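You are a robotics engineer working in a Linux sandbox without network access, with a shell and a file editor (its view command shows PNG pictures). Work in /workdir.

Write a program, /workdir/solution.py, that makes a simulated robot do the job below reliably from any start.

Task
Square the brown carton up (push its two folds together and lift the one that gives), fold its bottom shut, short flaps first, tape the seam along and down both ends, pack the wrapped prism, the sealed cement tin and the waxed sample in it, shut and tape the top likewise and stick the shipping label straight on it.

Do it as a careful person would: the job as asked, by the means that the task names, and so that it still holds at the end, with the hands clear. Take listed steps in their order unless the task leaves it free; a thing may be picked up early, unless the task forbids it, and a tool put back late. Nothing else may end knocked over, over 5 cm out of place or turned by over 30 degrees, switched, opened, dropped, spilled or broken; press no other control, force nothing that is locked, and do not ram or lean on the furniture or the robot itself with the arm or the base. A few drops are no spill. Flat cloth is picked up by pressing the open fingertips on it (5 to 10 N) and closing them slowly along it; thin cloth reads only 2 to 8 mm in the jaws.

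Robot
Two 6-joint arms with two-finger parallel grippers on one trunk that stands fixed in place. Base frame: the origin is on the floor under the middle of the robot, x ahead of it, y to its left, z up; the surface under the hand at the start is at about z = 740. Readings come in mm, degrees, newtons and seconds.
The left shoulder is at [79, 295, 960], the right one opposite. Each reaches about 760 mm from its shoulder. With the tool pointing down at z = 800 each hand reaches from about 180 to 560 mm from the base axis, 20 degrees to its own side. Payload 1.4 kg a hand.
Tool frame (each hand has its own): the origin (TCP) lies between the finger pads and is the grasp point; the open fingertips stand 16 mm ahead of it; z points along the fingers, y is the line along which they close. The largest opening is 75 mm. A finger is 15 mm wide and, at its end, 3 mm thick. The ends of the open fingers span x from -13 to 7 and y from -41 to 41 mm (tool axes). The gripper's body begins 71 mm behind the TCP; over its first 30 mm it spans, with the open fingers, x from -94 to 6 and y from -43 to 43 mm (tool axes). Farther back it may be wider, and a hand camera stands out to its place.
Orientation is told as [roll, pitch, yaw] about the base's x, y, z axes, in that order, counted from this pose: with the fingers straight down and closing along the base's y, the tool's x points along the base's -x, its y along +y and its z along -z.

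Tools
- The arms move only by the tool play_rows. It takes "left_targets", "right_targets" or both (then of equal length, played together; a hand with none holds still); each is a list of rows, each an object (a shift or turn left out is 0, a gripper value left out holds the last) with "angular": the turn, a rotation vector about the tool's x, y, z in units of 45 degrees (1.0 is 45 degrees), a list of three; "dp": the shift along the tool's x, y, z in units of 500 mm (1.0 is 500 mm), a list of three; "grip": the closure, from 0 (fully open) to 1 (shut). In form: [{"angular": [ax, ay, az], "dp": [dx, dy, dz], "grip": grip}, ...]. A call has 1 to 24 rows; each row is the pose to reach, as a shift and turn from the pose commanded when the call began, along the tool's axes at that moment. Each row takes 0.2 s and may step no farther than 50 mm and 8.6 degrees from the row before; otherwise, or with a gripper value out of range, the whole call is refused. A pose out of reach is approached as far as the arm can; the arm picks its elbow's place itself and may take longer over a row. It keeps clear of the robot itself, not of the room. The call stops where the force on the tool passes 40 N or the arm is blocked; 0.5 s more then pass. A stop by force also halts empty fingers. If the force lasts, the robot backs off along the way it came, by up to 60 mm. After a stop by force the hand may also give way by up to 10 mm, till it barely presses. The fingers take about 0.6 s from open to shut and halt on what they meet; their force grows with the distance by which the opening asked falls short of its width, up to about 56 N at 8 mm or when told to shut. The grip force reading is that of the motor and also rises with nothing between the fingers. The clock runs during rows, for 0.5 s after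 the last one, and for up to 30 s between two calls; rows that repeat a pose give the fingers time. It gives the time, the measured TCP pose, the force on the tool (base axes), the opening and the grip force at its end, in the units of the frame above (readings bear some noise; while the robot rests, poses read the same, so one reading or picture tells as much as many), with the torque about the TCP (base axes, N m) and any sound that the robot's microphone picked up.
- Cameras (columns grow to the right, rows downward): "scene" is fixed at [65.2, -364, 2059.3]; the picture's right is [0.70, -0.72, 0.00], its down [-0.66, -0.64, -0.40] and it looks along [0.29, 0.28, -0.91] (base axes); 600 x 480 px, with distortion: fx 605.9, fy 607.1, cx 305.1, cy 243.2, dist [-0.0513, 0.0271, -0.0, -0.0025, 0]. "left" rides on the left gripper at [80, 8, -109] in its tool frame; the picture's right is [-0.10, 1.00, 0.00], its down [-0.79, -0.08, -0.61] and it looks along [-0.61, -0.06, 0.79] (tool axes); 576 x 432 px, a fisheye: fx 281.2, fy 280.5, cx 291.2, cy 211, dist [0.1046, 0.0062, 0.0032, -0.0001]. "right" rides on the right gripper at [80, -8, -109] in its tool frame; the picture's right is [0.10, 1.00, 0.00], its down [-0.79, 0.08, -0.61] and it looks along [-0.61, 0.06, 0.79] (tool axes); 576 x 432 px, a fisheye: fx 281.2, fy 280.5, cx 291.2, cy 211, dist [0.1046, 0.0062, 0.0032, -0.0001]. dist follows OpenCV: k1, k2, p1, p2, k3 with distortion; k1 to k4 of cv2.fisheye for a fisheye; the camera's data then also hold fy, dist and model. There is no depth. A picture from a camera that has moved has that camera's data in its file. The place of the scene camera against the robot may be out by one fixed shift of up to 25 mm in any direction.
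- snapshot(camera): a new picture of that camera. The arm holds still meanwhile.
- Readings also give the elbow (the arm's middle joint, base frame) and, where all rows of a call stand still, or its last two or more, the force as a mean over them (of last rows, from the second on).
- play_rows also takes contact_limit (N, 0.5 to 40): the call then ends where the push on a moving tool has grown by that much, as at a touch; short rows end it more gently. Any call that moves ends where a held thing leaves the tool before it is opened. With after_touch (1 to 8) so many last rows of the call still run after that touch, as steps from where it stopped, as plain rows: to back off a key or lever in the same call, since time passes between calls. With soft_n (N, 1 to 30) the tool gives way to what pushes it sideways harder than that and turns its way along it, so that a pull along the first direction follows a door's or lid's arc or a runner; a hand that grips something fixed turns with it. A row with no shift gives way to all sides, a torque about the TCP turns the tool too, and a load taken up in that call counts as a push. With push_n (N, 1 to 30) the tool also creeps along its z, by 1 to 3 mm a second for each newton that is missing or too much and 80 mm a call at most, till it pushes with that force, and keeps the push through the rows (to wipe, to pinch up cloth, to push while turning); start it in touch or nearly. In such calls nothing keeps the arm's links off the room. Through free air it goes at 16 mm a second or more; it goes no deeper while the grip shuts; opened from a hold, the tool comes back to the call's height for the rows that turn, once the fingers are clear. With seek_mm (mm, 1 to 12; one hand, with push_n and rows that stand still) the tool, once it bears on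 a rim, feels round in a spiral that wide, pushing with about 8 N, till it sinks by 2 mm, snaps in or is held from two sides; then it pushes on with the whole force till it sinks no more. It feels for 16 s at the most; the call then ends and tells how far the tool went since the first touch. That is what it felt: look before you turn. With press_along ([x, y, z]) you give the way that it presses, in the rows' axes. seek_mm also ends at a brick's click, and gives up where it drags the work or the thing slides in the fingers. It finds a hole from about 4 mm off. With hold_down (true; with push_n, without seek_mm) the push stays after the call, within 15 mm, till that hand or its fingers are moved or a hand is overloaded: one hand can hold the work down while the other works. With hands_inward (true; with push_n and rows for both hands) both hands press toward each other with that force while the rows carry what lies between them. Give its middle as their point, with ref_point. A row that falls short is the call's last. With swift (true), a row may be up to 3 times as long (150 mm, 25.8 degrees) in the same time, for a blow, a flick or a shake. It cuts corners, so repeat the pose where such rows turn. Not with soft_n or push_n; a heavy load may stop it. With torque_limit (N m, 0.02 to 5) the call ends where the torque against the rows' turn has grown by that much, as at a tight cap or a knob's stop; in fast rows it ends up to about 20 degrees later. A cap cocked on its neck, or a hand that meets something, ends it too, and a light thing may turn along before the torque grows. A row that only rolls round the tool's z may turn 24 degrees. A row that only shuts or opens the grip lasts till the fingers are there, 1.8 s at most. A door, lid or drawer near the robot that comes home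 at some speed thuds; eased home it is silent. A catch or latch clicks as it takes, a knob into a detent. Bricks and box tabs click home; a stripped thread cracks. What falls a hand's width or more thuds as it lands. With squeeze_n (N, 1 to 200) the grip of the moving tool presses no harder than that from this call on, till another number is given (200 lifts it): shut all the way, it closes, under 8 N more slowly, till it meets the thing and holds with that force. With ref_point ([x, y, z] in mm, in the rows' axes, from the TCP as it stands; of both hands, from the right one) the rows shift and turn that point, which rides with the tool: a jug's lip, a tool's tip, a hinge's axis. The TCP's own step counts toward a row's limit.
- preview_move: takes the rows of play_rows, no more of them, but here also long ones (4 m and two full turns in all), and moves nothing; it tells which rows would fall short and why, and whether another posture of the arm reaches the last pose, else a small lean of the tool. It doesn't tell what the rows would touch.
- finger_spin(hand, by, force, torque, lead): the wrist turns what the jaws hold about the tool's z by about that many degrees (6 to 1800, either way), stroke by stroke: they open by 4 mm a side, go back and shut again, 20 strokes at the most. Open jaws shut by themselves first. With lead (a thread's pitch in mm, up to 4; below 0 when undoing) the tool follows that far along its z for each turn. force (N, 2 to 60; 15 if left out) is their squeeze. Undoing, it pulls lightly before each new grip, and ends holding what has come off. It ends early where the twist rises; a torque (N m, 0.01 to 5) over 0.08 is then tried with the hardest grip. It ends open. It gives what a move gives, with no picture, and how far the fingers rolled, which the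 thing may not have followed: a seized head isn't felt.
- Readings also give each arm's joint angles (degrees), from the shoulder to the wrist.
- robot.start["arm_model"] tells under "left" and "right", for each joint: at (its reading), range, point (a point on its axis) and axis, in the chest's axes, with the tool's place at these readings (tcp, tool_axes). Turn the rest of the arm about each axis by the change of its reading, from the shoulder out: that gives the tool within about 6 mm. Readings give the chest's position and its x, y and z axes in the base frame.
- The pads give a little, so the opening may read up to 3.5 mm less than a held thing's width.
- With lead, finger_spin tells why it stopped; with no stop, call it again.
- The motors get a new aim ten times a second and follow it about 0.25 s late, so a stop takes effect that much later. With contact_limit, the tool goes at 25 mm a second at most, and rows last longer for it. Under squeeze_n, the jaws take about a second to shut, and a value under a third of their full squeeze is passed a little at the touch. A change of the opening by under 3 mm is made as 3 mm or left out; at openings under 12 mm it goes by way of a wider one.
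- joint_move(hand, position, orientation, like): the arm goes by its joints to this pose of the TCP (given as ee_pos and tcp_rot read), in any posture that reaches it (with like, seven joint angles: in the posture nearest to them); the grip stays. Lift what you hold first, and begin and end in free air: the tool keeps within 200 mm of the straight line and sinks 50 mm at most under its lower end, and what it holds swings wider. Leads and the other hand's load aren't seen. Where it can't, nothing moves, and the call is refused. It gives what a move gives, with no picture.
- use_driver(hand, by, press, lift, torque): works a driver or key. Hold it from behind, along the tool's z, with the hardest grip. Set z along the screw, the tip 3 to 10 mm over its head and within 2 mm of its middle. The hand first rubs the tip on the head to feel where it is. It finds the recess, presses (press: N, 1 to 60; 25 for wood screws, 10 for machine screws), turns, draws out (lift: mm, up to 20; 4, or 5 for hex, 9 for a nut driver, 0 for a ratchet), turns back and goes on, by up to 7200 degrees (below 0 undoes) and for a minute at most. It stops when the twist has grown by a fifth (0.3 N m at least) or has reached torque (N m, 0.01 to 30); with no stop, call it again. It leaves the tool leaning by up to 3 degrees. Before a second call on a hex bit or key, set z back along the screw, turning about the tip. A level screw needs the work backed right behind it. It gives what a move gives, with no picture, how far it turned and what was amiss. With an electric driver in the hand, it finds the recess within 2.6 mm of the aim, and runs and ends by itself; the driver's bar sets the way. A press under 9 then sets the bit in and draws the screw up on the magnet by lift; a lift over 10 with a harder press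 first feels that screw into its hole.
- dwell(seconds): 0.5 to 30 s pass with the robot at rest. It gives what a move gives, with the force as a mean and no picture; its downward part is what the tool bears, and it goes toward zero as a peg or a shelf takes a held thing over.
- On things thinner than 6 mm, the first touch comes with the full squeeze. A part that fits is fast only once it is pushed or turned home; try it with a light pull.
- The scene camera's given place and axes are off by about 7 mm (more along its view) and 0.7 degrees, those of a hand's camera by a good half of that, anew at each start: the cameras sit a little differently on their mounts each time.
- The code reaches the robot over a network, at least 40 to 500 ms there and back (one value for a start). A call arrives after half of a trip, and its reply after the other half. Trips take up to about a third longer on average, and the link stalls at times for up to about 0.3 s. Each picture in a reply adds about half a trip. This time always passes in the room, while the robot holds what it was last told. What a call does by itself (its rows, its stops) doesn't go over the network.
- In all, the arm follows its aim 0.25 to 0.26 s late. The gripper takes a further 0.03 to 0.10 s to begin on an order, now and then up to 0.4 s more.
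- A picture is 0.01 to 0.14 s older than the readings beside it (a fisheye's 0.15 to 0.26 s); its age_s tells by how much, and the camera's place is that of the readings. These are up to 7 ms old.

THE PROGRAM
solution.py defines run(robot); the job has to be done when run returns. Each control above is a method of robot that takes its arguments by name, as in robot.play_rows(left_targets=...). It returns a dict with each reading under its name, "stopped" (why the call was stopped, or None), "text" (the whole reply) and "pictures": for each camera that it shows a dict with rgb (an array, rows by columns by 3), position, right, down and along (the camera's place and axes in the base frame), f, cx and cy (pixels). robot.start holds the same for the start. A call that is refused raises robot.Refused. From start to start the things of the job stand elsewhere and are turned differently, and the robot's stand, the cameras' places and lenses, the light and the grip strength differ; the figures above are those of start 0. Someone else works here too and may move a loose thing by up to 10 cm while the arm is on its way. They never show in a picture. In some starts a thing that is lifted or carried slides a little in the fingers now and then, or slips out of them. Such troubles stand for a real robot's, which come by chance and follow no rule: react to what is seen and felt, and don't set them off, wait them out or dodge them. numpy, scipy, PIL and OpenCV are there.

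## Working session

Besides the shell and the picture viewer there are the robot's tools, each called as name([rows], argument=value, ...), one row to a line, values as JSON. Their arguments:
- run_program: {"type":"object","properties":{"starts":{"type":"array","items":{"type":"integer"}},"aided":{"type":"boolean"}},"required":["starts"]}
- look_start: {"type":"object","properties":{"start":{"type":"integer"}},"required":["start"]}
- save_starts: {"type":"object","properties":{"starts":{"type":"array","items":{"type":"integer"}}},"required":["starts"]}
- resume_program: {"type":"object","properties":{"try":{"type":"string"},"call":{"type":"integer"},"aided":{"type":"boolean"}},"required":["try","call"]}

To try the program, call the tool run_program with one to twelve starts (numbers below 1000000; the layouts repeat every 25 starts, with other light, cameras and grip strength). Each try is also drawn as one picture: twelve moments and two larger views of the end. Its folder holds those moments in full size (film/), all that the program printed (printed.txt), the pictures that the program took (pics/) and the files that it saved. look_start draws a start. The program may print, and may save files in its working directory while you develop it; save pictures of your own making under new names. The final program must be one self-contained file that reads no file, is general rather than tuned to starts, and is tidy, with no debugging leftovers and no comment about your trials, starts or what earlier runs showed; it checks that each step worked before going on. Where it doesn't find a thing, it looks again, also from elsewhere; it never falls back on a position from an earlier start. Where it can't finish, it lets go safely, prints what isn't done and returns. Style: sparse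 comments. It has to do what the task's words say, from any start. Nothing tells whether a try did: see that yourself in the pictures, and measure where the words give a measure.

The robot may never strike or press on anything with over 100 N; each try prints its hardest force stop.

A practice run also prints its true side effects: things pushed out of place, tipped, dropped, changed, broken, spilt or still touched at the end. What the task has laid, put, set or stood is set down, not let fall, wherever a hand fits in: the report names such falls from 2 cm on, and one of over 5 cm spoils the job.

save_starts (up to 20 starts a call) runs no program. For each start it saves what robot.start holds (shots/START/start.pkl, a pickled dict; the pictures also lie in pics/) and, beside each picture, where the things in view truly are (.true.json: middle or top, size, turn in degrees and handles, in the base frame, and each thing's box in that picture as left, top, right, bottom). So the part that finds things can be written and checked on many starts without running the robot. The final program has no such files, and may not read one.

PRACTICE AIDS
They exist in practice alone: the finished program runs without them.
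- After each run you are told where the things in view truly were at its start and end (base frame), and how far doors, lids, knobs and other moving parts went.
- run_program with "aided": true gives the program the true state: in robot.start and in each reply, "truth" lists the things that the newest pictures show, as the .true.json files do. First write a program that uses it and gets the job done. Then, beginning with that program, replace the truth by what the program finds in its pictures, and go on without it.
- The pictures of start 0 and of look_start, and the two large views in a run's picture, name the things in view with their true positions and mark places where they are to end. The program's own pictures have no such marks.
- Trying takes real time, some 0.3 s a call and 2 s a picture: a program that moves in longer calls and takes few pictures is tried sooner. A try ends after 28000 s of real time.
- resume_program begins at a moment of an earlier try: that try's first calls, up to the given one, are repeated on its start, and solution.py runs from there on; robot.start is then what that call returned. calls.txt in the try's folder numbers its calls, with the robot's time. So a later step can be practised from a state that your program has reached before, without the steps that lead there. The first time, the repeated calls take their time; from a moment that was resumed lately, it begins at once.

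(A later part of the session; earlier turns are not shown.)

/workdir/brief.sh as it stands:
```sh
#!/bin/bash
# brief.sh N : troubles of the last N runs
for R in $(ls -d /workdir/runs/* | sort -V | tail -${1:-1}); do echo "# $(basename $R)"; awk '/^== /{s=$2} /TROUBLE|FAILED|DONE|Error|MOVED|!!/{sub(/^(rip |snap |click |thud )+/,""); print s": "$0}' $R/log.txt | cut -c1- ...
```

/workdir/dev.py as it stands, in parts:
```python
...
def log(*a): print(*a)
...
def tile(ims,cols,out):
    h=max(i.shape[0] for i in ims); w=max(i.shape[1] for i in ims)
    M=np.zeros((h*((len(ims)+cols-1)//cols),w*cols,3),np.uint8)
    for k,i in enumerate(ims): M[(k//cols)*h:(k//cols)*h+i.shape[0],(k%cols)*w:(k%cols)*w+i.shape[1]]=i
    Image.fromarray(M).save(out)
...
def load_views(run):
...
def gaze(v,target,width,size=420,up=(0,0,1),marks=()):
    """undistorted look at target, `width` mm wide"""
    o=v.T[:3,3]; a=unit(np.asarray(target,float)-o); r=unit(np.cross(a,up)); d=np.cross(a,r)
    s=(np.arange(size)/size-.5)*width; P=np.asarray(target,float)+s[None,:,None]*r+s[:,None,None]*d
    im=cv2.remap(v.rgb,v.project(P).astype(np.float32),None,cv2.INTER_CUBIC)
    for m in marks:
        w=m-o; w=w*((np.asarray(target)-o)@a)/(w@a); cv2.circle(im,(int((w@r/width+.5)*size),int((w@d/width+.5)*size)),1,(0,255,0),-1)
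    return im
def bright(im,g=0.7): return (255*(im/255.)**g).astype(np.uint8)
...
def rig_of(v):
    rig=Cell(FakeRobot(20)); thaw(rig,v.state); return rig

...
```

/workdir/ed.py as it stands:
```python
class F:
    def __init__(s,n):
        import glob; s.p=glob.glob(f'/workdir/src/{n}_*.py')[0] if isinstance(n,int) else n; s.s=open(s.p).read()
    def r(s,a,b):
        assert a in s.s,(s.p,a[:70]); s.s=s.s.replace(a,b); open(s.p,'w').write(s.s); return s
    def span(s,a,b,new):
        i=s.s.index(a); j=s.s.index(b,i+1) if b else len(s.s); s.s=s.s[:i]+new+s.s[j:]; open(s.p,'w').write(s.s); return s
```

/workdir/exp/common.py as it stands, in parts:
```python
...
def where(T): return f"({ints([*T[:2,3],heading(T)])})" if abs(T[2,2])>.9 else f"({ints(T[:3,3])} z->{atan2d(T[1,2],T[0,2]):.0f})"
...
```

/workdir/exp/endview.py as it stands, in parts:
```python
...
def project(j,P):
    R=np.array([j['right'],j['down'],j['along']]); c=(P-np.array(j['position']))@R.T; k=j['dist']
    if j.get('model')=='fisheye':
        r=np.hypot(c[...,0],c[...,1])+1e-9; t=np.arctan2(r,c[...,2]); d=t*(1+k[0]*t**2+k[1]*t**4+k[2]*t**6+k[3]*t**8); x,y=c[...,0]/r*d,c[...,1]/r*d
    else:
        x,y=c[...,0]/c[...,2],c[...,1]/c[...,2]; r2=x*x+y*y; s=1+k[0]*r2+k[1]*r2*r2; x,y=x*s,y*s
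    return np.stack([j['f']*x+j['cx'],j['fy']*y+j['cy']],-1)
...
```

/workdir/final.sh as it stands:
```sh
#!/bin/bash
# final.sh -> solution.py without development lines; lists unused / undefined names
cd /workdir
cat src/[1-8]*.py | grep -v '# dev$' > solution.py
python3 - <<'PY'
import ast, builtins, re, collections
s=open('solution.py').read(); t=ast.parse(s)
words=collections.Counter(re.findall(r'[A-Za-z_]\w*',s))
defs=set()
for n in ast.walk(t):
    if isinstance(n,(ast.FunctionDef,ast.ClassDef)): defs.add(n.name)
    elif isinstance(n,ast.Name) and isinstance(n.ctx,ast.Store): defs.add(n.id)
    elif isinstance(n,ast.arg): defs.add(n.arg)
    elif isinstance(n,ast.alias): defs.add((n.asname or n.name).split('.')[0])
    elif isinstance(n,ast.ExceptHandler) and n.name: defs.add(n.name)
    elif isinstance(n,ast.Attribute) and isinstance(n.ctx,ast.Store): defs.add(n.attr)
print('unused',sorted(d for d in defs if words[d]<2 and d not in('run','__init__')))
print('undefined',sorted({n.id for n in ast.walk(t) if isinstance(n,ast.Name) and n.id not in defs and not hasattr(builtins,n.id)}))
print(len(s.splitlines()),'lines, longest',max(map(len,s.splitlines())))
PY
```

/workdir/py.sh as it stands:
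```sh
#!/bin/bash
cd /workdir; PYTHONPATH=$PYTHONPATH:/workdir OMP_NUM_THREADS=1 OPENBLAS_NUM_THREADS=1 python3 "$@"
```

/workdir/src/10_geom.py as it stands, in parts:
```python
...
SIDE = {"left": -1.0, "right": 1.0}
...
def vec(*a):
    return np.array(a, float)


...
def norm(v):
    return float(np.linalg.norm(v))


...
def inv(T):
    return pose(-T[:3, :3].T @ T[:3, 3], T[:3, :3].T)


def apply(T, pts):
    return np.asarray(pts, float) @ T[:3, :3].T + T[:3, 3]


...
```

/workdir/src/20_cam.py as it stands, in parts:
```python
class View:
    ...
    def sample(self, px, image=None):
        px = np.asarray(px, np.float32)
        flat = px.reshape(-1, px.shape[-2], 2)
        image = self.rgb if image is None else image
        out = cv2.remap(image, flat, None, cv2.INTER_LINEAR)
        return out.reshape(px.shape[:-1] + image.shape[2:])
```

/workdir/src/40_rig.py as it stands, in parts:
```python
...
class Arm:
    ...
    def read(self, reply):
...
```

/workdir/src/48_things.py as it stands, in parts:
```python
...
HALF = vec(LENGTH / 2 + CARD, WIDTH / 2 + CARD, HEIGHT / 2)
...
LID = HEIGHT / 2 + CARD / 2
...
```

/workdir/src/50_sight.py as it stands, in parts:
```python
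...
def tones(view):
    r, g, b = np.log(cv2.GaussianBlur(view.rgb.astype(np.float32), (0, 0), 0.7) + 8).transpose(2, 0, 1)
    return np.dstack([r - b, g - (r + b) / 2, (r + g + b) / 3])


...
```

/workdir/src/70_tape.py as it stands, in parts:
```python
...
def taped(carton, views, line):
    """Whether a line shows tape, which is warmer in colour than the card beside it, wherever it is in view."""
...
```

run_program(starts=[113,115,117,118,119], aided=true)

```text
start 113: the program ran to its end; ended at 1308 s after 599 calls; force stops 0; side effects: none; picture: runs/138_start113/film.png
truly, at the start (base frame, mm): brown carton middle [422.0, 21.0, 742.0], turned -68.0 degrees; wrapped prism middle [301.0, 258.0, 760.0], turned -83.0 degrees; brown carton inside top [381.0, 4.0, 818.0], turned -68.0 degrees; sealed cement tin middle [585.0, 80.0, 760.0], turned -167.0 degrees; waxed sample middle [357.0, 344.0, 760.0], turned 172.0 degrees; shipping label middle [500.0, 337.0, 815.0], turned -61.0 degrees; label feeder middle [523.0, 350.0, 777.0], turned -61.0 degrees; brown carton right bottom flap middle [412.0, -183.0, 744.0], turned to -0.0 degrees (shut 90.0, open 0.0); brown carton back bottom flap middle [395.0, -151.0, 751.0], turned to 0.0 degrees (shut 90.0, open 0.0); brown carton left wall middle [409.0, 53.0, 748.0], turned to 2.0 degrees (shut 90.0, open 0.0); brown carton left bottom flap middle [330.0, 22.0, 748.0], turned to 0.0 degrees (shut 90.0, open 0.0); brown carton left top flap middle [488.0, 85.0, 748.0], turned to 0.0 degrees (shut 90.0, open 0.0); red tape gun middle [573.0, -387.0, 769.0], turned 24.0 degrees; brown carton front bottom flap middle [340.0, -12.0, 742.0], turned to 0.0 degrees (shut 90.0, open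 0.0); brown carton front top flap middle [505.0, 54.0, 742.0], turned to 0.0 degrees (shut 90.0, open 0.0); brown carton back wall middle [478.0, -118.0, 751.0], turned to 178.0 degrees (shut 90.0, open 0.0)
truly, at the end (base frame, mm): brown carton middle [450.0, -168.0, 792.0], turned 105.0 degrees; shipping label middle [504.0, -153.0, 845.0], turned -164.0 degrees; red tape gun middle [576.0, -392.0, 769.0], turned 24.0 degrees; brown carton left wall middle [554.0, -255.0, 792.0], turned to 89.9 degrees (shut 90.0, open 0.0); brown carton left top flap middle [543.0, -218.0, 839.0], turned to 90.0 degrees (shut 90.0, open 0.0); brown carton front top flap middle [487.0, -157.0, 843.0], turned to 90.3 degrees (shut 90.0, open 0.0); brown carton back top flap middle [561.0, -137.0, 843.0], turned to 90.2 degrees (shut 90.0, open 0.0); label feeder middle [523.0, 350.0, 777.0], turned -61.0 degrees; brown carton back wall middle [598.0, -127.0, 792.0], turned to 90.1 degrees (shut 90.0, open 0.0); brown carton right top flap middle [504.0, -76.0, 839.0], turned to 90.0 degrees (shut 90.0, open 0.0); brown carton right wall middle [494.0, -39.0, 792.0], turned to 89.9 degrees (shut 90.0, open 0.0)
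truly, parts that move: brown carton right bottom flap turns from 90 (shut) to 0 (open) degrees: -0 at the start, -0 to 137.8 on the way, 89.7 at the end; brown carton back bottom flap turns from 90 (shut) to 0 (open) degrees: 0 at the start, -2.5 to 90.3 on the way, 90 at the end; brown carton left wall turns from 90 (shut) to 0 (open) degrees: 2 at the start, 2 to 135 on the way, 89.9 at the end; brown carton left bottom flap turns from 90 (shut) to 0 (open) degrees: 0 at the start, 0 to 135.9 on the way, 89.7 at the end; brown carton left top flap turns from 90 (shut) to 0 (open) degrees: 0 at the start, 0 to 127.5 on the way, 90 at the end; brown carton front bottom flap turns from 90 (shut) to 0 (open) degrees: 0 at the start, 0 to 90.3 on the way, 90 at the end; brown carton front top flap turns from 90 (shut) to 0 (open) degrees: 0 at the start, -3.1 to 90.3 on the way, 90.3 at the end; brown carton back wall turns from 90 (shut) to 0 (open) degrees: 178 at the start, 45 to 178 on the way, 90.1 at the end
setback: the waxed sample is not where it was

start 115: the program ran to its end; ended at 1420 s after 624 calls; force stops 0; side effects: none; picture: runs/138_start115/film.png
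truly, at the start (base frame, mm): brown carton middle [432.0, -194.0, 742.0], turned -75.0 degrees; wrapped prism middle [331.0, 197.0, 760.0], turned 120.0 degrees; brown carton inside top [389.0, -206.0, 818.0], turned -75.0 degrees; sealed cement tin middle [382.0, 8.0, 760.0], turned 112.0 degrees; waxed sample middle [512.0, 106.0, 760.0], turned -141.0 degrees; shipping label middle [601.0, 127.0, 815.0], turned -90.0 degrees; brown carton left bottom flap middle [341.0, -182.0, 748.0], turned to 0.0 degrees (shut 90.0, open 0.0); brown carton front bottom flap middle [346.0, -217.0, 742.0], turned to 0.0 degrees (shut 90.0, open 0.0); brown carton left wall middle [422.0, -160.0, 748.0], turned to 2.0 degrees (shut 90.0, open 0.0); brown carton left top flap middle [504.0, -138.0, 748.0], turned to 0.0 degrees (shut 90.0, open 0.0); brown carton front top flap middle [517.0, -171.0, 742.0], turned to 0.0 degrees (shut 90.0, open 0.0); brown carton back bottom flap middle [385.0, -362.0, 751.0], turned to 0.0 degrees (shut 90.0, open 0.0); brown carton back wall middle [471.0, -339.0, 751.0], turned to 178.0 degrees (shut 90.0, open 0.0); brown carton back top flap middle [557.0, -315.0, 751.0], turned to 0.0 degrees (shut 90.0, open 0.0); label feeder middle [627.0, 127.0, 777.0], turned -90.0 degrees
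truly, at the end (base frame, mm): brown carton middle [423.0, -251.0, 792.0], turned 108.0 degrees; shipping label middle [518.0, -224.0, 845.0], turned -161.0 degrees; red tape gun middle [567.0, -500.0, 769.0], turned 11.0 degrees; brown carton left wall middle [530.0, -334.0, 792.0], turned to 89.7 degrees (shut 90.0, open 0.0); brown carton left top flap middle [518.0, -298.0, 839.0], turned to 90.0 degrees (shut 90.0, open 0.0); brown carton front top flap middle [459.0, -240.0, 843.0], turned to 90.2 degrees (shut 90.0, open 0.0); brown carton back top flap middle [533.0, -216.0, 843.0], turned to 90.3 degrees (shut 90.0, open 0.0); brown carton back wall middle [569.0, -204.0, 792.0], turned to 90.3 degrees (shut 90.0, open 0.0); brown carton right top flap middle [474.0, -158.0, 839.0], turned to 90.0 degrees (shut 90.0, open 0.0); brown carton right wall middle [462.0, -121.0, 792.0], turned to 89.7 degrees (shut 90.0, open 0.0); carton leaflet middle [823.0, -224.0, 873.0], turned -84.0 degrees
truly, parts that move: brown carton left bottom flap turns from 90 (shut) to 0 (open) degrees: 0 at the start, 0 to 133 on the way, 89.7 at the end; brown carton front bottom flap turns from 90 (shut) to 0 (open) degrees: 0 at the start, -0.5 to 90.3 on the way, 90 at the end; brown carton left wall turns from 90 (shut) to 0 (open) degrees: 2 at the start, 2 to 135 on the way, 89.7 at the end; brown carton left top flap turns from 90 (shut) to 0 (open) degrees: 0 at the start, -1.4 to 127 on the way, 90 at the end; brown carton front top flap turns from 90 (shut) to 0 (open) degrees: 0 at the start, -1.5 to 90.3 on the way, 90.2 at the end; brown carton back bottom flap turns from 90 (shut) to 0 (open) degrees: 0 at the start, -1.2 to 90.3 on the way, 90 at the end; brown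 carton back wall turns from 90 (shut) to 0 (open) degrees: 178 at the start, 45 to 178 on the way, 90.3 at the end; brown carton back top flap turns from 90 (shut) to 0 (open) degrees: 0 at the start, -0.9 to 90.3 on the way, 90.3 at the end

start 117: the program ran to its end; ended at 1277 s after 625 calls; force stops 0; side effects: none; picture: runs/138_start117/film.png
truly, at the start (base frame, mm): brown carton middle [462.0, 19.0, 742.0], turned -86.0 degrees; wrapped prism middle [342.0, 297.0, 760.0], turned -92.0 degrees; brown carton inside top [418.0, 16.0, 818.0], turned -86.0 degrees; sealed cement tin middle [452.0, 189.0, 760.0], turned -76.0 degrees; waxed sample middle [432.0, 328.0, 760.0], turned 29.0 degrees; shipping label middle [562.0, 278.0, 815.0], turned -74.0 degrees; brown carton left bottom flap middle [375.0, 49.0, 748.0], turned to 0.0 degrees (shut 90.0, open 0.0); brown carton front bottom flap middle [374.0, 14.0, 742.0], turned to 0.0 degrees (shut 90.0, open 0.0); brown carton back bottom flap middle [383.0, -136.0, 751.0], turned to 0.0 degrees (shut 90.0, open 0.0); brown carton left wall middle [460.0, 54.0, 748.0], turned to 2.0 degrees (shut 90.0, open 0.0); brown carton back wall middle [472.0, -130.0, 751.0], turned to 178.0 degrees (shut 90.0, open 0.0); brown carton left top flap middle [545.0, 59.0, 748.0], turned to 0.0 degrees (shut 90.0, open 0.0); brown carton front top flap middle [551.0, 25.0, 742.0], turned to 0.0 degrees (shut 90.0, open 0.0); brown carton back top flap middle [560.0, -125.0, 751.0], turned to 0.0 degrees (shut 90.0, open 0.0); label feeder middle [587.0, 285.0, 777.0], turned -74.0 degrees
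truly, at the end (base frame, mm): brown carton middle [492.0, -208.0, 792.0], turned 111.0 degrees; shipping label middle [544.0, -184.0, 845.0], turned -157.0 degrees; red tape gun middle [610.0, -390.0, 769.0], turned 42.0 degrees; brown carton left wall middle [603.0, -285.0, 792.0], turned to 89.5 degrees (shut 90.0, open 0.0); brown carton left top flap middle [590.0, -249.0, 839.0], turned to 89.9 degrees (shut 90.0, open 0.0); brown carton front top flap middle [528.0, -195.0, 843.0], turned to 90.2 degrees (shut 90.0, open 0.0); brown carton front bottom flap middle [528.0, -195.0, 742.0], turned to 90.0 degrees (shut 90.0, open 0.0); brown carton back top flap middle [600.0, -166.0, 843.0], turned to 90.2 degrees (shut 90.0, open 0.0); brown carton back wall middle [636.0, -153.0, 792.0], turned to 90.5 degrees (shut 90.0, open 0.0); brown carton right top flap middle [538.0, -111.0, 839.0], turned to 89.9 degrees (shut 90.0, open 0.0); label feeder middle [587.0, 285.0, 777.0], turned -74.0 degrees; brown carton right wall middle [525.0, -76.0, 792.0], turned to 89.5 degrees (shut 90.0, open 0.0)
truly, parts that move: brown carton left bottom flap turns from 90 (shut) to 0 (open) degrees: 0 at the start, -0.1 to 140.3 on the way, 89.7 at the end; brown carton front bottom flap turns from 90 (shut) to 0 (open) degrees: 0 at the start, 0 to 90.3 on the way, 90 at the end; brown carton back bottom flap turns from 90 (shut) to 0 (open) degrees: 0 at the start, -1.4 to 90.3 on the way, 90 at the end; brown carton left wall turns from 90 (shut) to 0 (open) degrees: 2 at the start, 2 to 135 on the way, 89.5 at the end; brown carton back wall turns from 90 (shut) to 0 (open) degrees: 178 at the start, 45 to 178 on the way, 90.5 at the end; brown carton left top flap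 turns from 90 (shut) to 0 (open) degrees: 0 at the start, -1.6 to 128.3 on the way, 89.9 at the end; brown carton front top flap turns from 90 (shut) to 0 (open) degrees: 0 at the start, -1.5 to 90.3 on the way, 90.2 at the end; brown carton back top flap turns from 90 (shut) to 0 (open) degrees: 0 at the start, -0.7 to 90.3 on the way, 90.2 at the end

start 118: the program ran to its end; ended at 1448 s after 726 calls; force stops 0; side effects: none; picture: runs/138_start118/film.png
truly, at the start (base frame, mm): brown carton middle [442.0, -252.0, 742.0], turned -96.0 degrees; wrapped prism middle [349.0, 59.0, 760.0], turned -122.0 degrees; brown carton inside top [398.0, -247.0, 818.0], turned -96.0 degrees; sealed cement tin middle [477.0, -81.0, 760.0], turned -83.0 degrees; waxed sample middle [506.0, 91.0, 760.0], turned -95.0 degrees; shipping label middle [611.0, -69.0, 815.0], turned -101.0 degrees; brown carton left bottom flap middle [362.0, -208.0, 748.0], turned to 0.0 degrees (shut 90.0, open 0.0); brown carton front bottom flap middle [354.0, -242.0, 742.0], turned to 0.0 degrees (shut 90.0, open 0.0); brown carton left wall middle [446.0, -217.0, 748.0], turned to 2.0 degrees (shut 90.0, open 0.0); brown carton back bottom flap middle [338.0, -391.0, 751.0], turned to 0.0 degrees (shut 90.0, open 0.0); brown carton back wall middle [426.0, -401.0, 751.0], turned to 178.0 degrees (shut 90.0, open 0.0); brown carton left top flap middle [530.0, -226.0, 748.0], turned to 0.0 degrees (shut 90.0, open 0.0); brown carton front top flap middle [531.0, -261.0, 742.0], turned to 0.0 degrees (shut 90.0, open 0.0); brown carton back top flap middle [515.0, -410.0, 751.0], turned to 0.0 degrees (shut 90.0, open 0.0); label feeder middle [636.0, -73.0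, 777.0], turned -101.0 degrees; carton leaflet middle [690.0, -410.0, 873.0], turned -109.0 degrees
truly, at the end (base frame, mm): brown carton middle [401.0, -319.0, 792.0], turned 108.0 degrees; shipping label middle [450.0, -301.0, 845.0], turned -162.0 degrees; red tape gun middle [439.0, -668.0, 769.0], turned -18.0 degrees; brown carton left wall middle [508.0, -401.0, 792.0], turned to 88.8 degrees (shut 90.0, open 0.0); brown carton left top flap middle [496.0, -364.0, 839.0], turned to 89.9 degrees (shut 90.0, open 0.0); brown carton front top flap middle [438.0, -307.0, 843.0], turned to 90.2 degrees (shut 90.0, open 0.0); brown carton back top flap middle [511.0, -281.0, 843.0], turned to 90.2 degrees (shut 90.0, open 0.0); carton leaflet middle [690.0, -410.0, 873.0], turned -109.0 degrees; brown carton back wall middle [547.0, -269.0, 792.0], turned to 91.2 degrees (shut 90.0, open 0.0); brown carton right top flap middle [452.0, -224.0, 839.0], turned to 89.9 degrees (shut 90.0, open 0.0)
truly, parts that move: brown carton left bottom flap turns from 90 (shut) to 0 (open) degrees: 0 at the start, -0.1 to 139.9 on the way, 89.7 at the end; brown carton front bottom flap turns from 90 (shut) to 0 (open) degrees: 0 at the start, -0.3 to 90.3 on the way, 90 at the end; brown carton left wall turns from 90 (shut) to 0 (open) degrees: 2 at the start, 2 to 135 on the way, 88.8 at the end; brown carton back bottom flap turns from 90 (shut) to 0 (open) degrees: 0 at the start, -0.8 to 90.3 on the way, 90 at the end; brown carton back wall turns from 90 (shut) to 0 (open) degrees: 178 at the start, 45 to 178 on the way, 91.2 at the end; brown carton left top flap turns from 90 (shut) to 0 (open) degrees: 0 at the start, 0 to 124.3 on the way, 89.9 at the end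; brown carton front top flap turns from 90 (shut) to 0 (open) degrees: 0 at the start, -1.4 to 90.3 on the way, 90.2 at the end; brown carton back top flap turns from 90 (shut) to 0 (open) degrees: 0 at the start, 0 to 90.3 on the way, 90.2 at the end
setback: stopped in row 8 (left hand): the held thing left the tool; the commanded pose is now the measured one
setback: stopped in row 4 (right hand): the held thing left the tool; the commanded pose is now the measured one
setback: stopped in row 7 (left hand): the held thing left the tool; the commanded pose is now the measured one
setback: stopped in row 8 (left hand): the held thing left the tool; the commanded pose is now the measured one

start 119: the program ran to its end; ended at 1236 s after 644 calls; force stops 0; side effects: none; picture: runs/138_start119/film.png
truly, at the start (base frame, mm): wrapped prism middle [327.0, 183.0, 760.0], turned -85.0 degrees; brown carton inside top [453.0, 11.0, 818.0], turned -96.0 degrees; sealed cement tin middle [416.0, 201.0, 760.0], turned 142.0 degrees; waxed sample middle [340.0, 338.0, 760.0], turned -47.0 degrees; shipping label middle [569.0, 245.0, 815.0], turned -63.0 degrees; brown carton back bottom flap middle [393.0, -133.0, 751.0], turned to 0.0 degrees (shut 90.0, open 0.0); brown carton front bottom flap middle [409.0, 16.0, 742.0], turned to 0.0 degrees (shut 90.0, open 0.0); brown carton left bottom flap middle [417.0, 50.0, 748.0], turned to 0.0 degrees (shut 90.0, open 0.0); brown carton back wall middle [481.0, -143.0, 751.0], turned to 178.0 degrees (shut 90.0, open 0.0); brown carton left wall middle [501.0, 41.0, 748.0], turned to 2.0 degrees (shut 90.0, open 0.0); brown carton back top flap middle [569.0, -153.0, 751.0], turned to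 0.0 degrees (shut 90.0, open 0.0); brown carton front top flap middle [586.0, -4.0, 742.0], turned to 0.0 degrees (shut 90.0, open 0.0); brown carton left top flap middle [586.0, 32.0, 748.0], turned to 0.0 degrees (shut 90.0, open 0.0); label feeder middle [593.0, 256.0, 777.0], turned -63.0 degrees
truly, at the end (base frame, mm): brown carton middle [440.0, -198.0, 792.0], turned 106.0 degrees; shipping label middle [539.0, -169.0, 845.0], turned -164.0 degrees; red tape gun middle [564.0, -413.0, 769.0], turned 17.0 degrees; brown carton left wall middle [544.0, -284.0, 792.0], turned to 89.7 degrees (shut 90.0, open 0.0); brown carton left top flap middle [534.0, -247.0, 839.0], turned to 89.9 degrees (shut 90.0, open 0.0); brown carton front top flap middle [477.0, -187.0, 843.0], turned to 90.2 degrees (shut 90.0, open 0.0); brown carton back top flap middle [551.0, -166.0, 843.0], turned to 90.3 degrees (shut 90.0, open 0.0); brown carton back wall middle [588.0, -155.0, 792.0], turned to 90.3 degrees (shut 90.0, open 0.0); brown carton right top flap middle [494.0, -106.0, 839.0], turned to 90.0 degrees (shut 90.0, open 0.0); brown carton right wall middle [483.0, -69.0, 792.0], turned to 89.7 degrees (shut 90.0, open 0.0); label feeder middle [593.0, 256.0, 777.0], turned -63.0 degrees
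truly, parts that move: brown carton back bottom flap turns from 90 (shut) to 0 (open) degrees: 0 at the start, -1.4 to 90.1 on the way, 90 at the end; brown carton front bottom flap turns from 90 (shut) to 0 (open) degrees: 0 at the start, 0 to 90.3 on the way, 90 at the end; brown carton left bottom flap turns from 90 (shut) to 0 (open) degrees: 0 at the start, 0 to 137.7 on the way, 89.7 at the end; brown carton back wall turns from 90 (shut) to 0 (open) degrees: 178 at the start, 45 to 178 on the way, 90.3 at the end; brown carton left wall turns from 90 (shut) to 0 (open) degrees: 2 at the start, 2 to 135 on the way, 89.7 at the end; brown carton back top flap turns from 90 (shut) to 0 (open) degrees: 0 at the start, -1.3 to 90.3 on the way, 90.3 at the end; brown carton front top flap turns from 90 (shut) to 0 (open) degrees: 0 at the start, -1.5 to 90.3 on the way, 90.2 at the end; brown carton left top flap turns from 90 (shut) to 0 (open) degrees: 0 at the start, -0.7 to 124.6 on the way, 89.9 at the end
setback: stopped in row 9 (left hand): the held thing left the tool; the commanded pose is now the measured one
setback: the right hand has slipped off the fold
```

```bash
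cd /workdir && W=130 ./brief.sh 5; for r in runs/138_*; do grep -A2 "   end 1" $r/log.txt | grep -v '^--' | tr '\n' ' '; echo; done
```

```text
# 138_start113
9:     MOVED 365 waxed sample 0.89 (372 249 -90) err -1 0 0 0
9: TROUBLE 365 the waxed sample is not where it was ['<lambda>', 'pack', 'take', 'sight']
14: DONE #599 t1307
# 138_start115
14: DONE #624 t1419
# 138_start117
2:     MOVED 112 sealed cement tin 0.89 (370 170 -90) err 4 2 0 0
14: DONE #625 t1276
# 138_start118
2: !! 49 ['stopped in row 8 (left hand): the held thing left the tool; the commanded pose is now the measured one']
2: TROUBLE 49 stopped in row 8 (left hand): the held thing left the tool; the commanded pose is now the measured one ['square', 'p
7: !! 385 ['stopped in row 4 (right hand): the held thing left the tool; the commanded pose is now the measured one']
7: TROUBLE 385 stopped in row 4 (right hand): the held thing left the tool; the commanded pose is now the measured one ['<lambda>'
7: !! 419 ['stopped in row 7 (left hand): the held thing left the tool; the commanded pose is now the measured one']
7: TROUBLE 419 stopped in row 7 (left hand): the held thing left the tool; the commanded pose is now the measured one ['<lambda>',
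7: !! 439 ['stopped in row 8 (left hand): the held thing left the tool; the commanded pose is now the measured one']
7: TROUBLE 439 stopped in row 8 (left hand): the held thing left the tool; the commanded pose is now the measured one ['<lambda>',
14: DONE #726 t1448
# 138_start119
2: !! 48 ['stopped in row 9 (left hand): the held thing left the tool; the commanded pose is now the measured one']
2: TROUBLE 48 stopped in row 9 (left hand): the held thing left the tool; the commanded pose is now the measured one ['square', 'p
2: TROUBLE 112 the right hand has slipped off the fold ['square', 'push_folds']
14: DONE #644 t1236
   end 1 [('268 -110 154', np.float64(0.65))]    tape 5554544444444443333333333332222222222222111    first end True 
   end 1 [('265 -113 160', np.float64(0.63))]    tape 5555455555555555555554444555555555555555555    first end True 
   end 1 [('268 -111 162', np.float64(0.63))]    tape 5556555555665555566555555555556555555555555    first end True 
   end 1 [('270 -115 162', np.float64(0.63))]    tape 5555555555555545544444444444444444444444444    first end True 
   end 1 [('263 -118 159', np.float64(0.62))]    tape 4444444444444333333333323322222211111111111    first end False 
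```

```bash
cd /workdir; grep -B4 "TROUBLE" runs/138_start118/log.txt | grep -v '!!\|^--' | sed 's/stopped in.*one//' | cut -c1-150; cat > /tmp/s.py <<'EOF'
exec(open('/workdir/dev.py').read())
ims=[]
for run in ['137_start105']+[f'138_start{s}' for s in (113,115,117,118,119)]:
    v=[v for v in load_views(run) if v.step==12 and v.camera=='right'][-1]; B=rig_of(v).carton.T
    ims.append(bright(gaze(v,apply(B,(HALF[0],0,0)),170,170,marks=[apply(B,(HALF[0],40,LID-d)) for d in range(0,101,10)])))
    line=np.array([(HALF[0],0,LID-d) for d in range(10,96,6)])
    px=v.project(apply(B,line[:,None]+np.outer((0,-8,8,-56,-44,44,56),(0,1,0))))
    t=v.sample(px,tones(v)); d=t[:,:3].mean(1)-np.median(t[:,3:],1)
    print(run[9:],*[' '.join('%d'%round(100*x) for x in d[:,k]) for k in range(3)],sep=' | ')
tile(ims,6,'/workdir/v/a.png')
EOF
./py.sh /tmp/s.py
```

```text
shift sealed cement tin left (475 -82 -90) to (430 280 -90) 4
    own 45 sealed cement tin 0.66 (474 -82 -90) err 1 -4 0 0
   took sealed cement tin 52.9
TROUBLE 49  ['square', 'position', 'make_room', 'shift_item', 'go']
shift wrapped prism right (423 -451 -153) to (365 -124 -169) 3
    own 380 wrapped prism 0.92 (422 -451 -152) err 3 2 0 0
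   took wrapped prism 39.8
TROUBLE 385  ['<lambda>', 'pack', 'lay_ready', 'shift_item', 'bring_over', 'travel']
pack wrapped prism left 13 1 48
    own 414 wrapped prism 0.65 (365 -119 -169) err 2 0 0 0
   took wrapped prism 39.8
TROUBLE 419  ['<lambda>', 'pack', 'go']
pack wrapped prism left 12 1 48
    own 433 wrapped prism 0.65 (364 -116 -170) err 1 0 0 0
   took wrapped prism 39.8
TROUBLE 439  ['<lambda>', 'pack', 'go']
105 | 38 40 43 43 41 44 46 43 48 54 62 55 55 59 51 | 2 3 4 5 4 4 6 5 4 9 11 10 8 9 9 | -3 -10 -11 -11 -11 -13 -12 -13 -16 -18 -21 -20 -16 -22 -15
113 | 50 46 41 35 30 26 20 14 14 26 30 26 28 27 50 | 5 4 1 0 -1 -3 -5 -6 -5 -3 0 -3 -3 -3 5 | -16 -17 -14 -12 -10 -9 -4 -1 -2 -13 -17 -14 -15 -11 -5
115 | 48 48 49 48 47 49 51 48 46 53 52 50 46 44 43 | 5 6 6 6 6 6 9 8 6 8 7 6 5 4 4 | -12 -18 -17 -16 -14 -13 -13 -14 -13 -25 -26 -24 -20 -20 -15
117 | 52 50 49 54 52 51 52 51 48 50 53 53 45 43 41 | 6 5 7 8 7 8 7 7 7 7 6 6 5 4 3 | -16 -17 -16 -17 -16 -15 -13 -13 -10 -11 -14 -13 -7 -8 -3
118 | 57 54 49 49 45 44 43 43 43 56 62 59 52 51 53 | 10 8 8 6 4 6 6 5 4 10 11 8 7 5 7 | -16 -17 -15 -15 -12 -12 -9 -14 -13 -20 -24 -24 -20 -20 -18
119 | 42 41 37 32 29 19 13 12 6 26 32 27 28 29 25 | 2 2 1 -1 -1 -3 -6 -6 -7 -4 0 -3 -3 -1 -2 | -9 -11 -11 -10 -8 -4 1 -1 -1 -19 -21 -18 -15 -16 -11
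```

View /workdir/v/a.png

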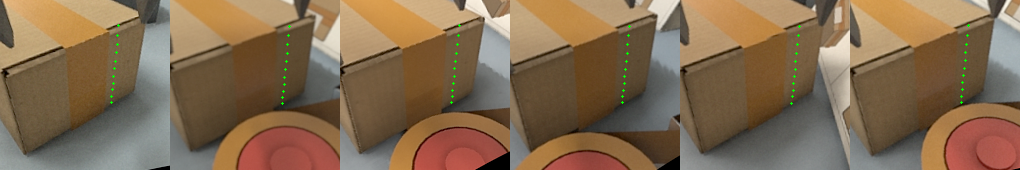

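```bash
cd /workdir && cat > /tmp/s.py <<'EOF'
exec(open('/workdir/dev.py').read())
def meas(v,B,line,mix):
    px=v.project(apply(B,np.array(line)[:,None]+np.outer((0,-8,8,-56,-44,44,56),(0,1,0))))
    w=np.where(v.sample(px,v.clear)>0.9,v.sample(px,tones(v))@mix,np.nan)
    w=w[np.isfinite(w[:,:3]).all(1)&(np.isfinite(w[:,3:]).sum(1)>1)]
    c=np.array([np.abs(r[:3]-np.nanmedian(r[3:])).max() for r in w])
    return ((c<max(.09,np.median(c)/2)).sum(),np.sort(c)[2]/np.median(c),np.median(c)) if len(c)>3 else (0,9,9)
runs=sorted(os.listdir('runs'),key=lambda r:int(r.split('_')[0])); S={}
for run in [r for r in runs if r[:3] in('126','127','128','134','136','137','138')]:
    V=load_views(run)
    for k,v in enumerate(V):
        if v.step not in(5,12) or v.camera=='scene' or V[k-1].camera=='scene': continue
        B=rig_of(v).carton.T; end=-SIDE[v.camera] if SIDE['left']>0 else SIDE[v.camera]
        e=apply(inv(B),v.T[:3,3])
        if norm(e-((265,-110,160) if end>0 else (-270,0,190)))>(200 if end>0 and run[:3]=='136' else 45): continue
        line=[(end*HALF[0],0,LID-d) for d in range(10,53)]
        r=[meas(v,B,line,vec(1,-g,0)) for g in (0,2,3)]
        S.setdefault(end,[]).append([x[1] for x in r])
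        if min(x[1] for x in r)<.75: print(run,v.step,end,*['%d %.2f %.2f |'%x for x in r])
for e in S: print(e,len(S[e]),np.median(S[e],0).round(2).tolist())
EOF
./py.sh /tmp/s.py
```

```text
126_start35 5 -1.0 43 0.45 0.01 | 43 0.54 0.02 | 43 0.58 0.02 |
126_start35 5 -1.0 29 0.31 0.01 | 29 0.19 0.02 | 29 0.39 0.03 |
126_start30 12 -1.0 4 0.24 0.46 | 4 0.29 0.38 | 4 0.34 0.33 |
126_start29 12 -1.0 5 0.20 0.48 | 5 0.24 0.38 | 5 0.27 0.33 |
127_start55 12 -1.0 6 0.26 0.55 | 4 0.28 0.39 | 4 0.29 0.32 |
127_start36 12 -1.0 5 0.28 0.46 | 4 0.34 0.36 | 4 0.37 0.31 |
128_start39 12 -1.0 5 0.19 0.59 | 5 0.25 0.40 | 4 0.33 0.30 |
128_start34 5 -1.0 43 0.54 0.01 | 43 0.55 0.01 | 43 0.48 0.01 |
136_start107 12 1.0 35 0.38 0.05 | 0 0.86 0.13 | 0 0.91 0.22 |
138_start119 12 1.0 9 0.42 0.34 | 0 0.76 0.35 | 0 0.87 0.36 |
138_start113 12 1.0 2 0.51 0.34 | 0 0.79 0.36 | 0 0.91 0.37 |
-1.0 58 [0.94, 0.95, 0.93]
1.0 8 [0.91, 0.9, 0.89]
```

```bash
cd /workdir && cat > /tmp/e.py <<'EOF'
from ed import F
F(70).r('''    """Looks at the tape on an end wall. At a grazing angle its gloss would hide its colour."""
''','''    """Makes sure, from near the eye, that the tape goes down an end wall."""
''').r("- wall)[0] > 0.5]","- wall)[0] > 0.35]").r('''    if end == 1: return log("   first end", taped(carton, views, tail))  # dev
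''','').r('''    """Whether a line shows tape, which is warmer in colour than the card beside it, wherever it is in view."""''','''    """Whether a line shows tape, which even through its gloss is redder than the card beside it, wherever it is in view."""''').r('''        warmth = np.where(view.sample(px, view.clear) > 0.9, view.sample(px, tones(view)[..., 0]), np.nan)
        warmth = warmth[np.isfinite(warmth[:, :3]).all(1) & (np.isfinite(warmth[:, 3:]).sum(1) > 1)]
        contrast = np.array([np.abs(row[:3] - np.nanmedian(row[3:])).max() for row in warmth])
''','''        redness = np.where(view.sample(px, view.clear) > 0.9, view.sample(px, tones(view)) @ (1, -2.5, 0), np.nan)
        redness = redness[np.isfinite(redness[:, :3]).all(1) & (np.isfinite(redness[:, 3:]).sum(1) > 1)]
        contrast = np.array([np.abs(row[:3] - np.nanmedian(row[3:])).max() for row in redness])
''')
F(80).r("for again in range(6):","for again in range(9):")
EOF
PYTHONPATH=. python3 /tmp/e.py && cat > /tmp/s.py <<'EOF'
exec(open('/workdir/dev.py').read())
def meas(v,B,line,mix):
    px=v.project(apply(B,np.array(line)[:,None]+np.outer((0,-8,8,-56,-44,44,56),(0,1,0))))
    w=np.where(v.sample(px,v.clear)>0.9,v.sample(px,tones(v))@mix,np.nan)
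    w=w[np.isfinite(w[:,:3]).all(1)&(np.isfinite(w[:,3:]).sum(1)>1)]
    c=np.array([np.abs(r[:3]-np.nanmedian(r[3:])).max() for r in w])
    return ((c<max(.09,np.median(c)/2)).sum(),np.sort(c)[2]/np.median(c),np.median(c)) if len(c)>3 else (0,9,9)
runs=sorted(os.listdir('runs'),key=lambda r:int(r.split('_')[0])); S=[]
for run in [r for r in runs if r[:3] in('120','122','123','126','127','128','134','136','137','138')]:
    V=load_views(run)
    for st in (5,12):
        L=[v for v in V if v.step==st]
        if not L or V[-1].step==st: continue
        v=[v for v in L if v.camera=='scene'][-1]; B=rig_of(L[-1]).carton.T
        r=[meas(v,B,[(x,0,LID) for x in range(-100,101,5)],vec(1,-g,0)) for g in (0,2.5)]; S.append([x[1:] for x in r])
        if min(x[1] for x in r)<.75: print(run,st,*['%d %.2f %.2f |'%x for x in r])
print(len(S),np.median(S,0).round(2).tolist(),np.min(S,0).round(2).tolist())
EOF
./py.sh /tmp/s.py; grep -h "took wrapped" runs/13[4-8]*/log.txt | awk '{print $NF}' | sort | uniq -c | tr '\n' ' '
```

```text
76 [[0.96, 0.71], [0.96, 0.36]] [[0.87, 0.64], [0.89, 0.32]]
      2 39.7      17 39.8       5 39.9       4 40.0       1 42.2 
```

```bash
cd /workdir && ./final.sh && cp solution.py final_candidate_2.py
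```

```text
unused []
undefined []
2932 lines, longest 152
```

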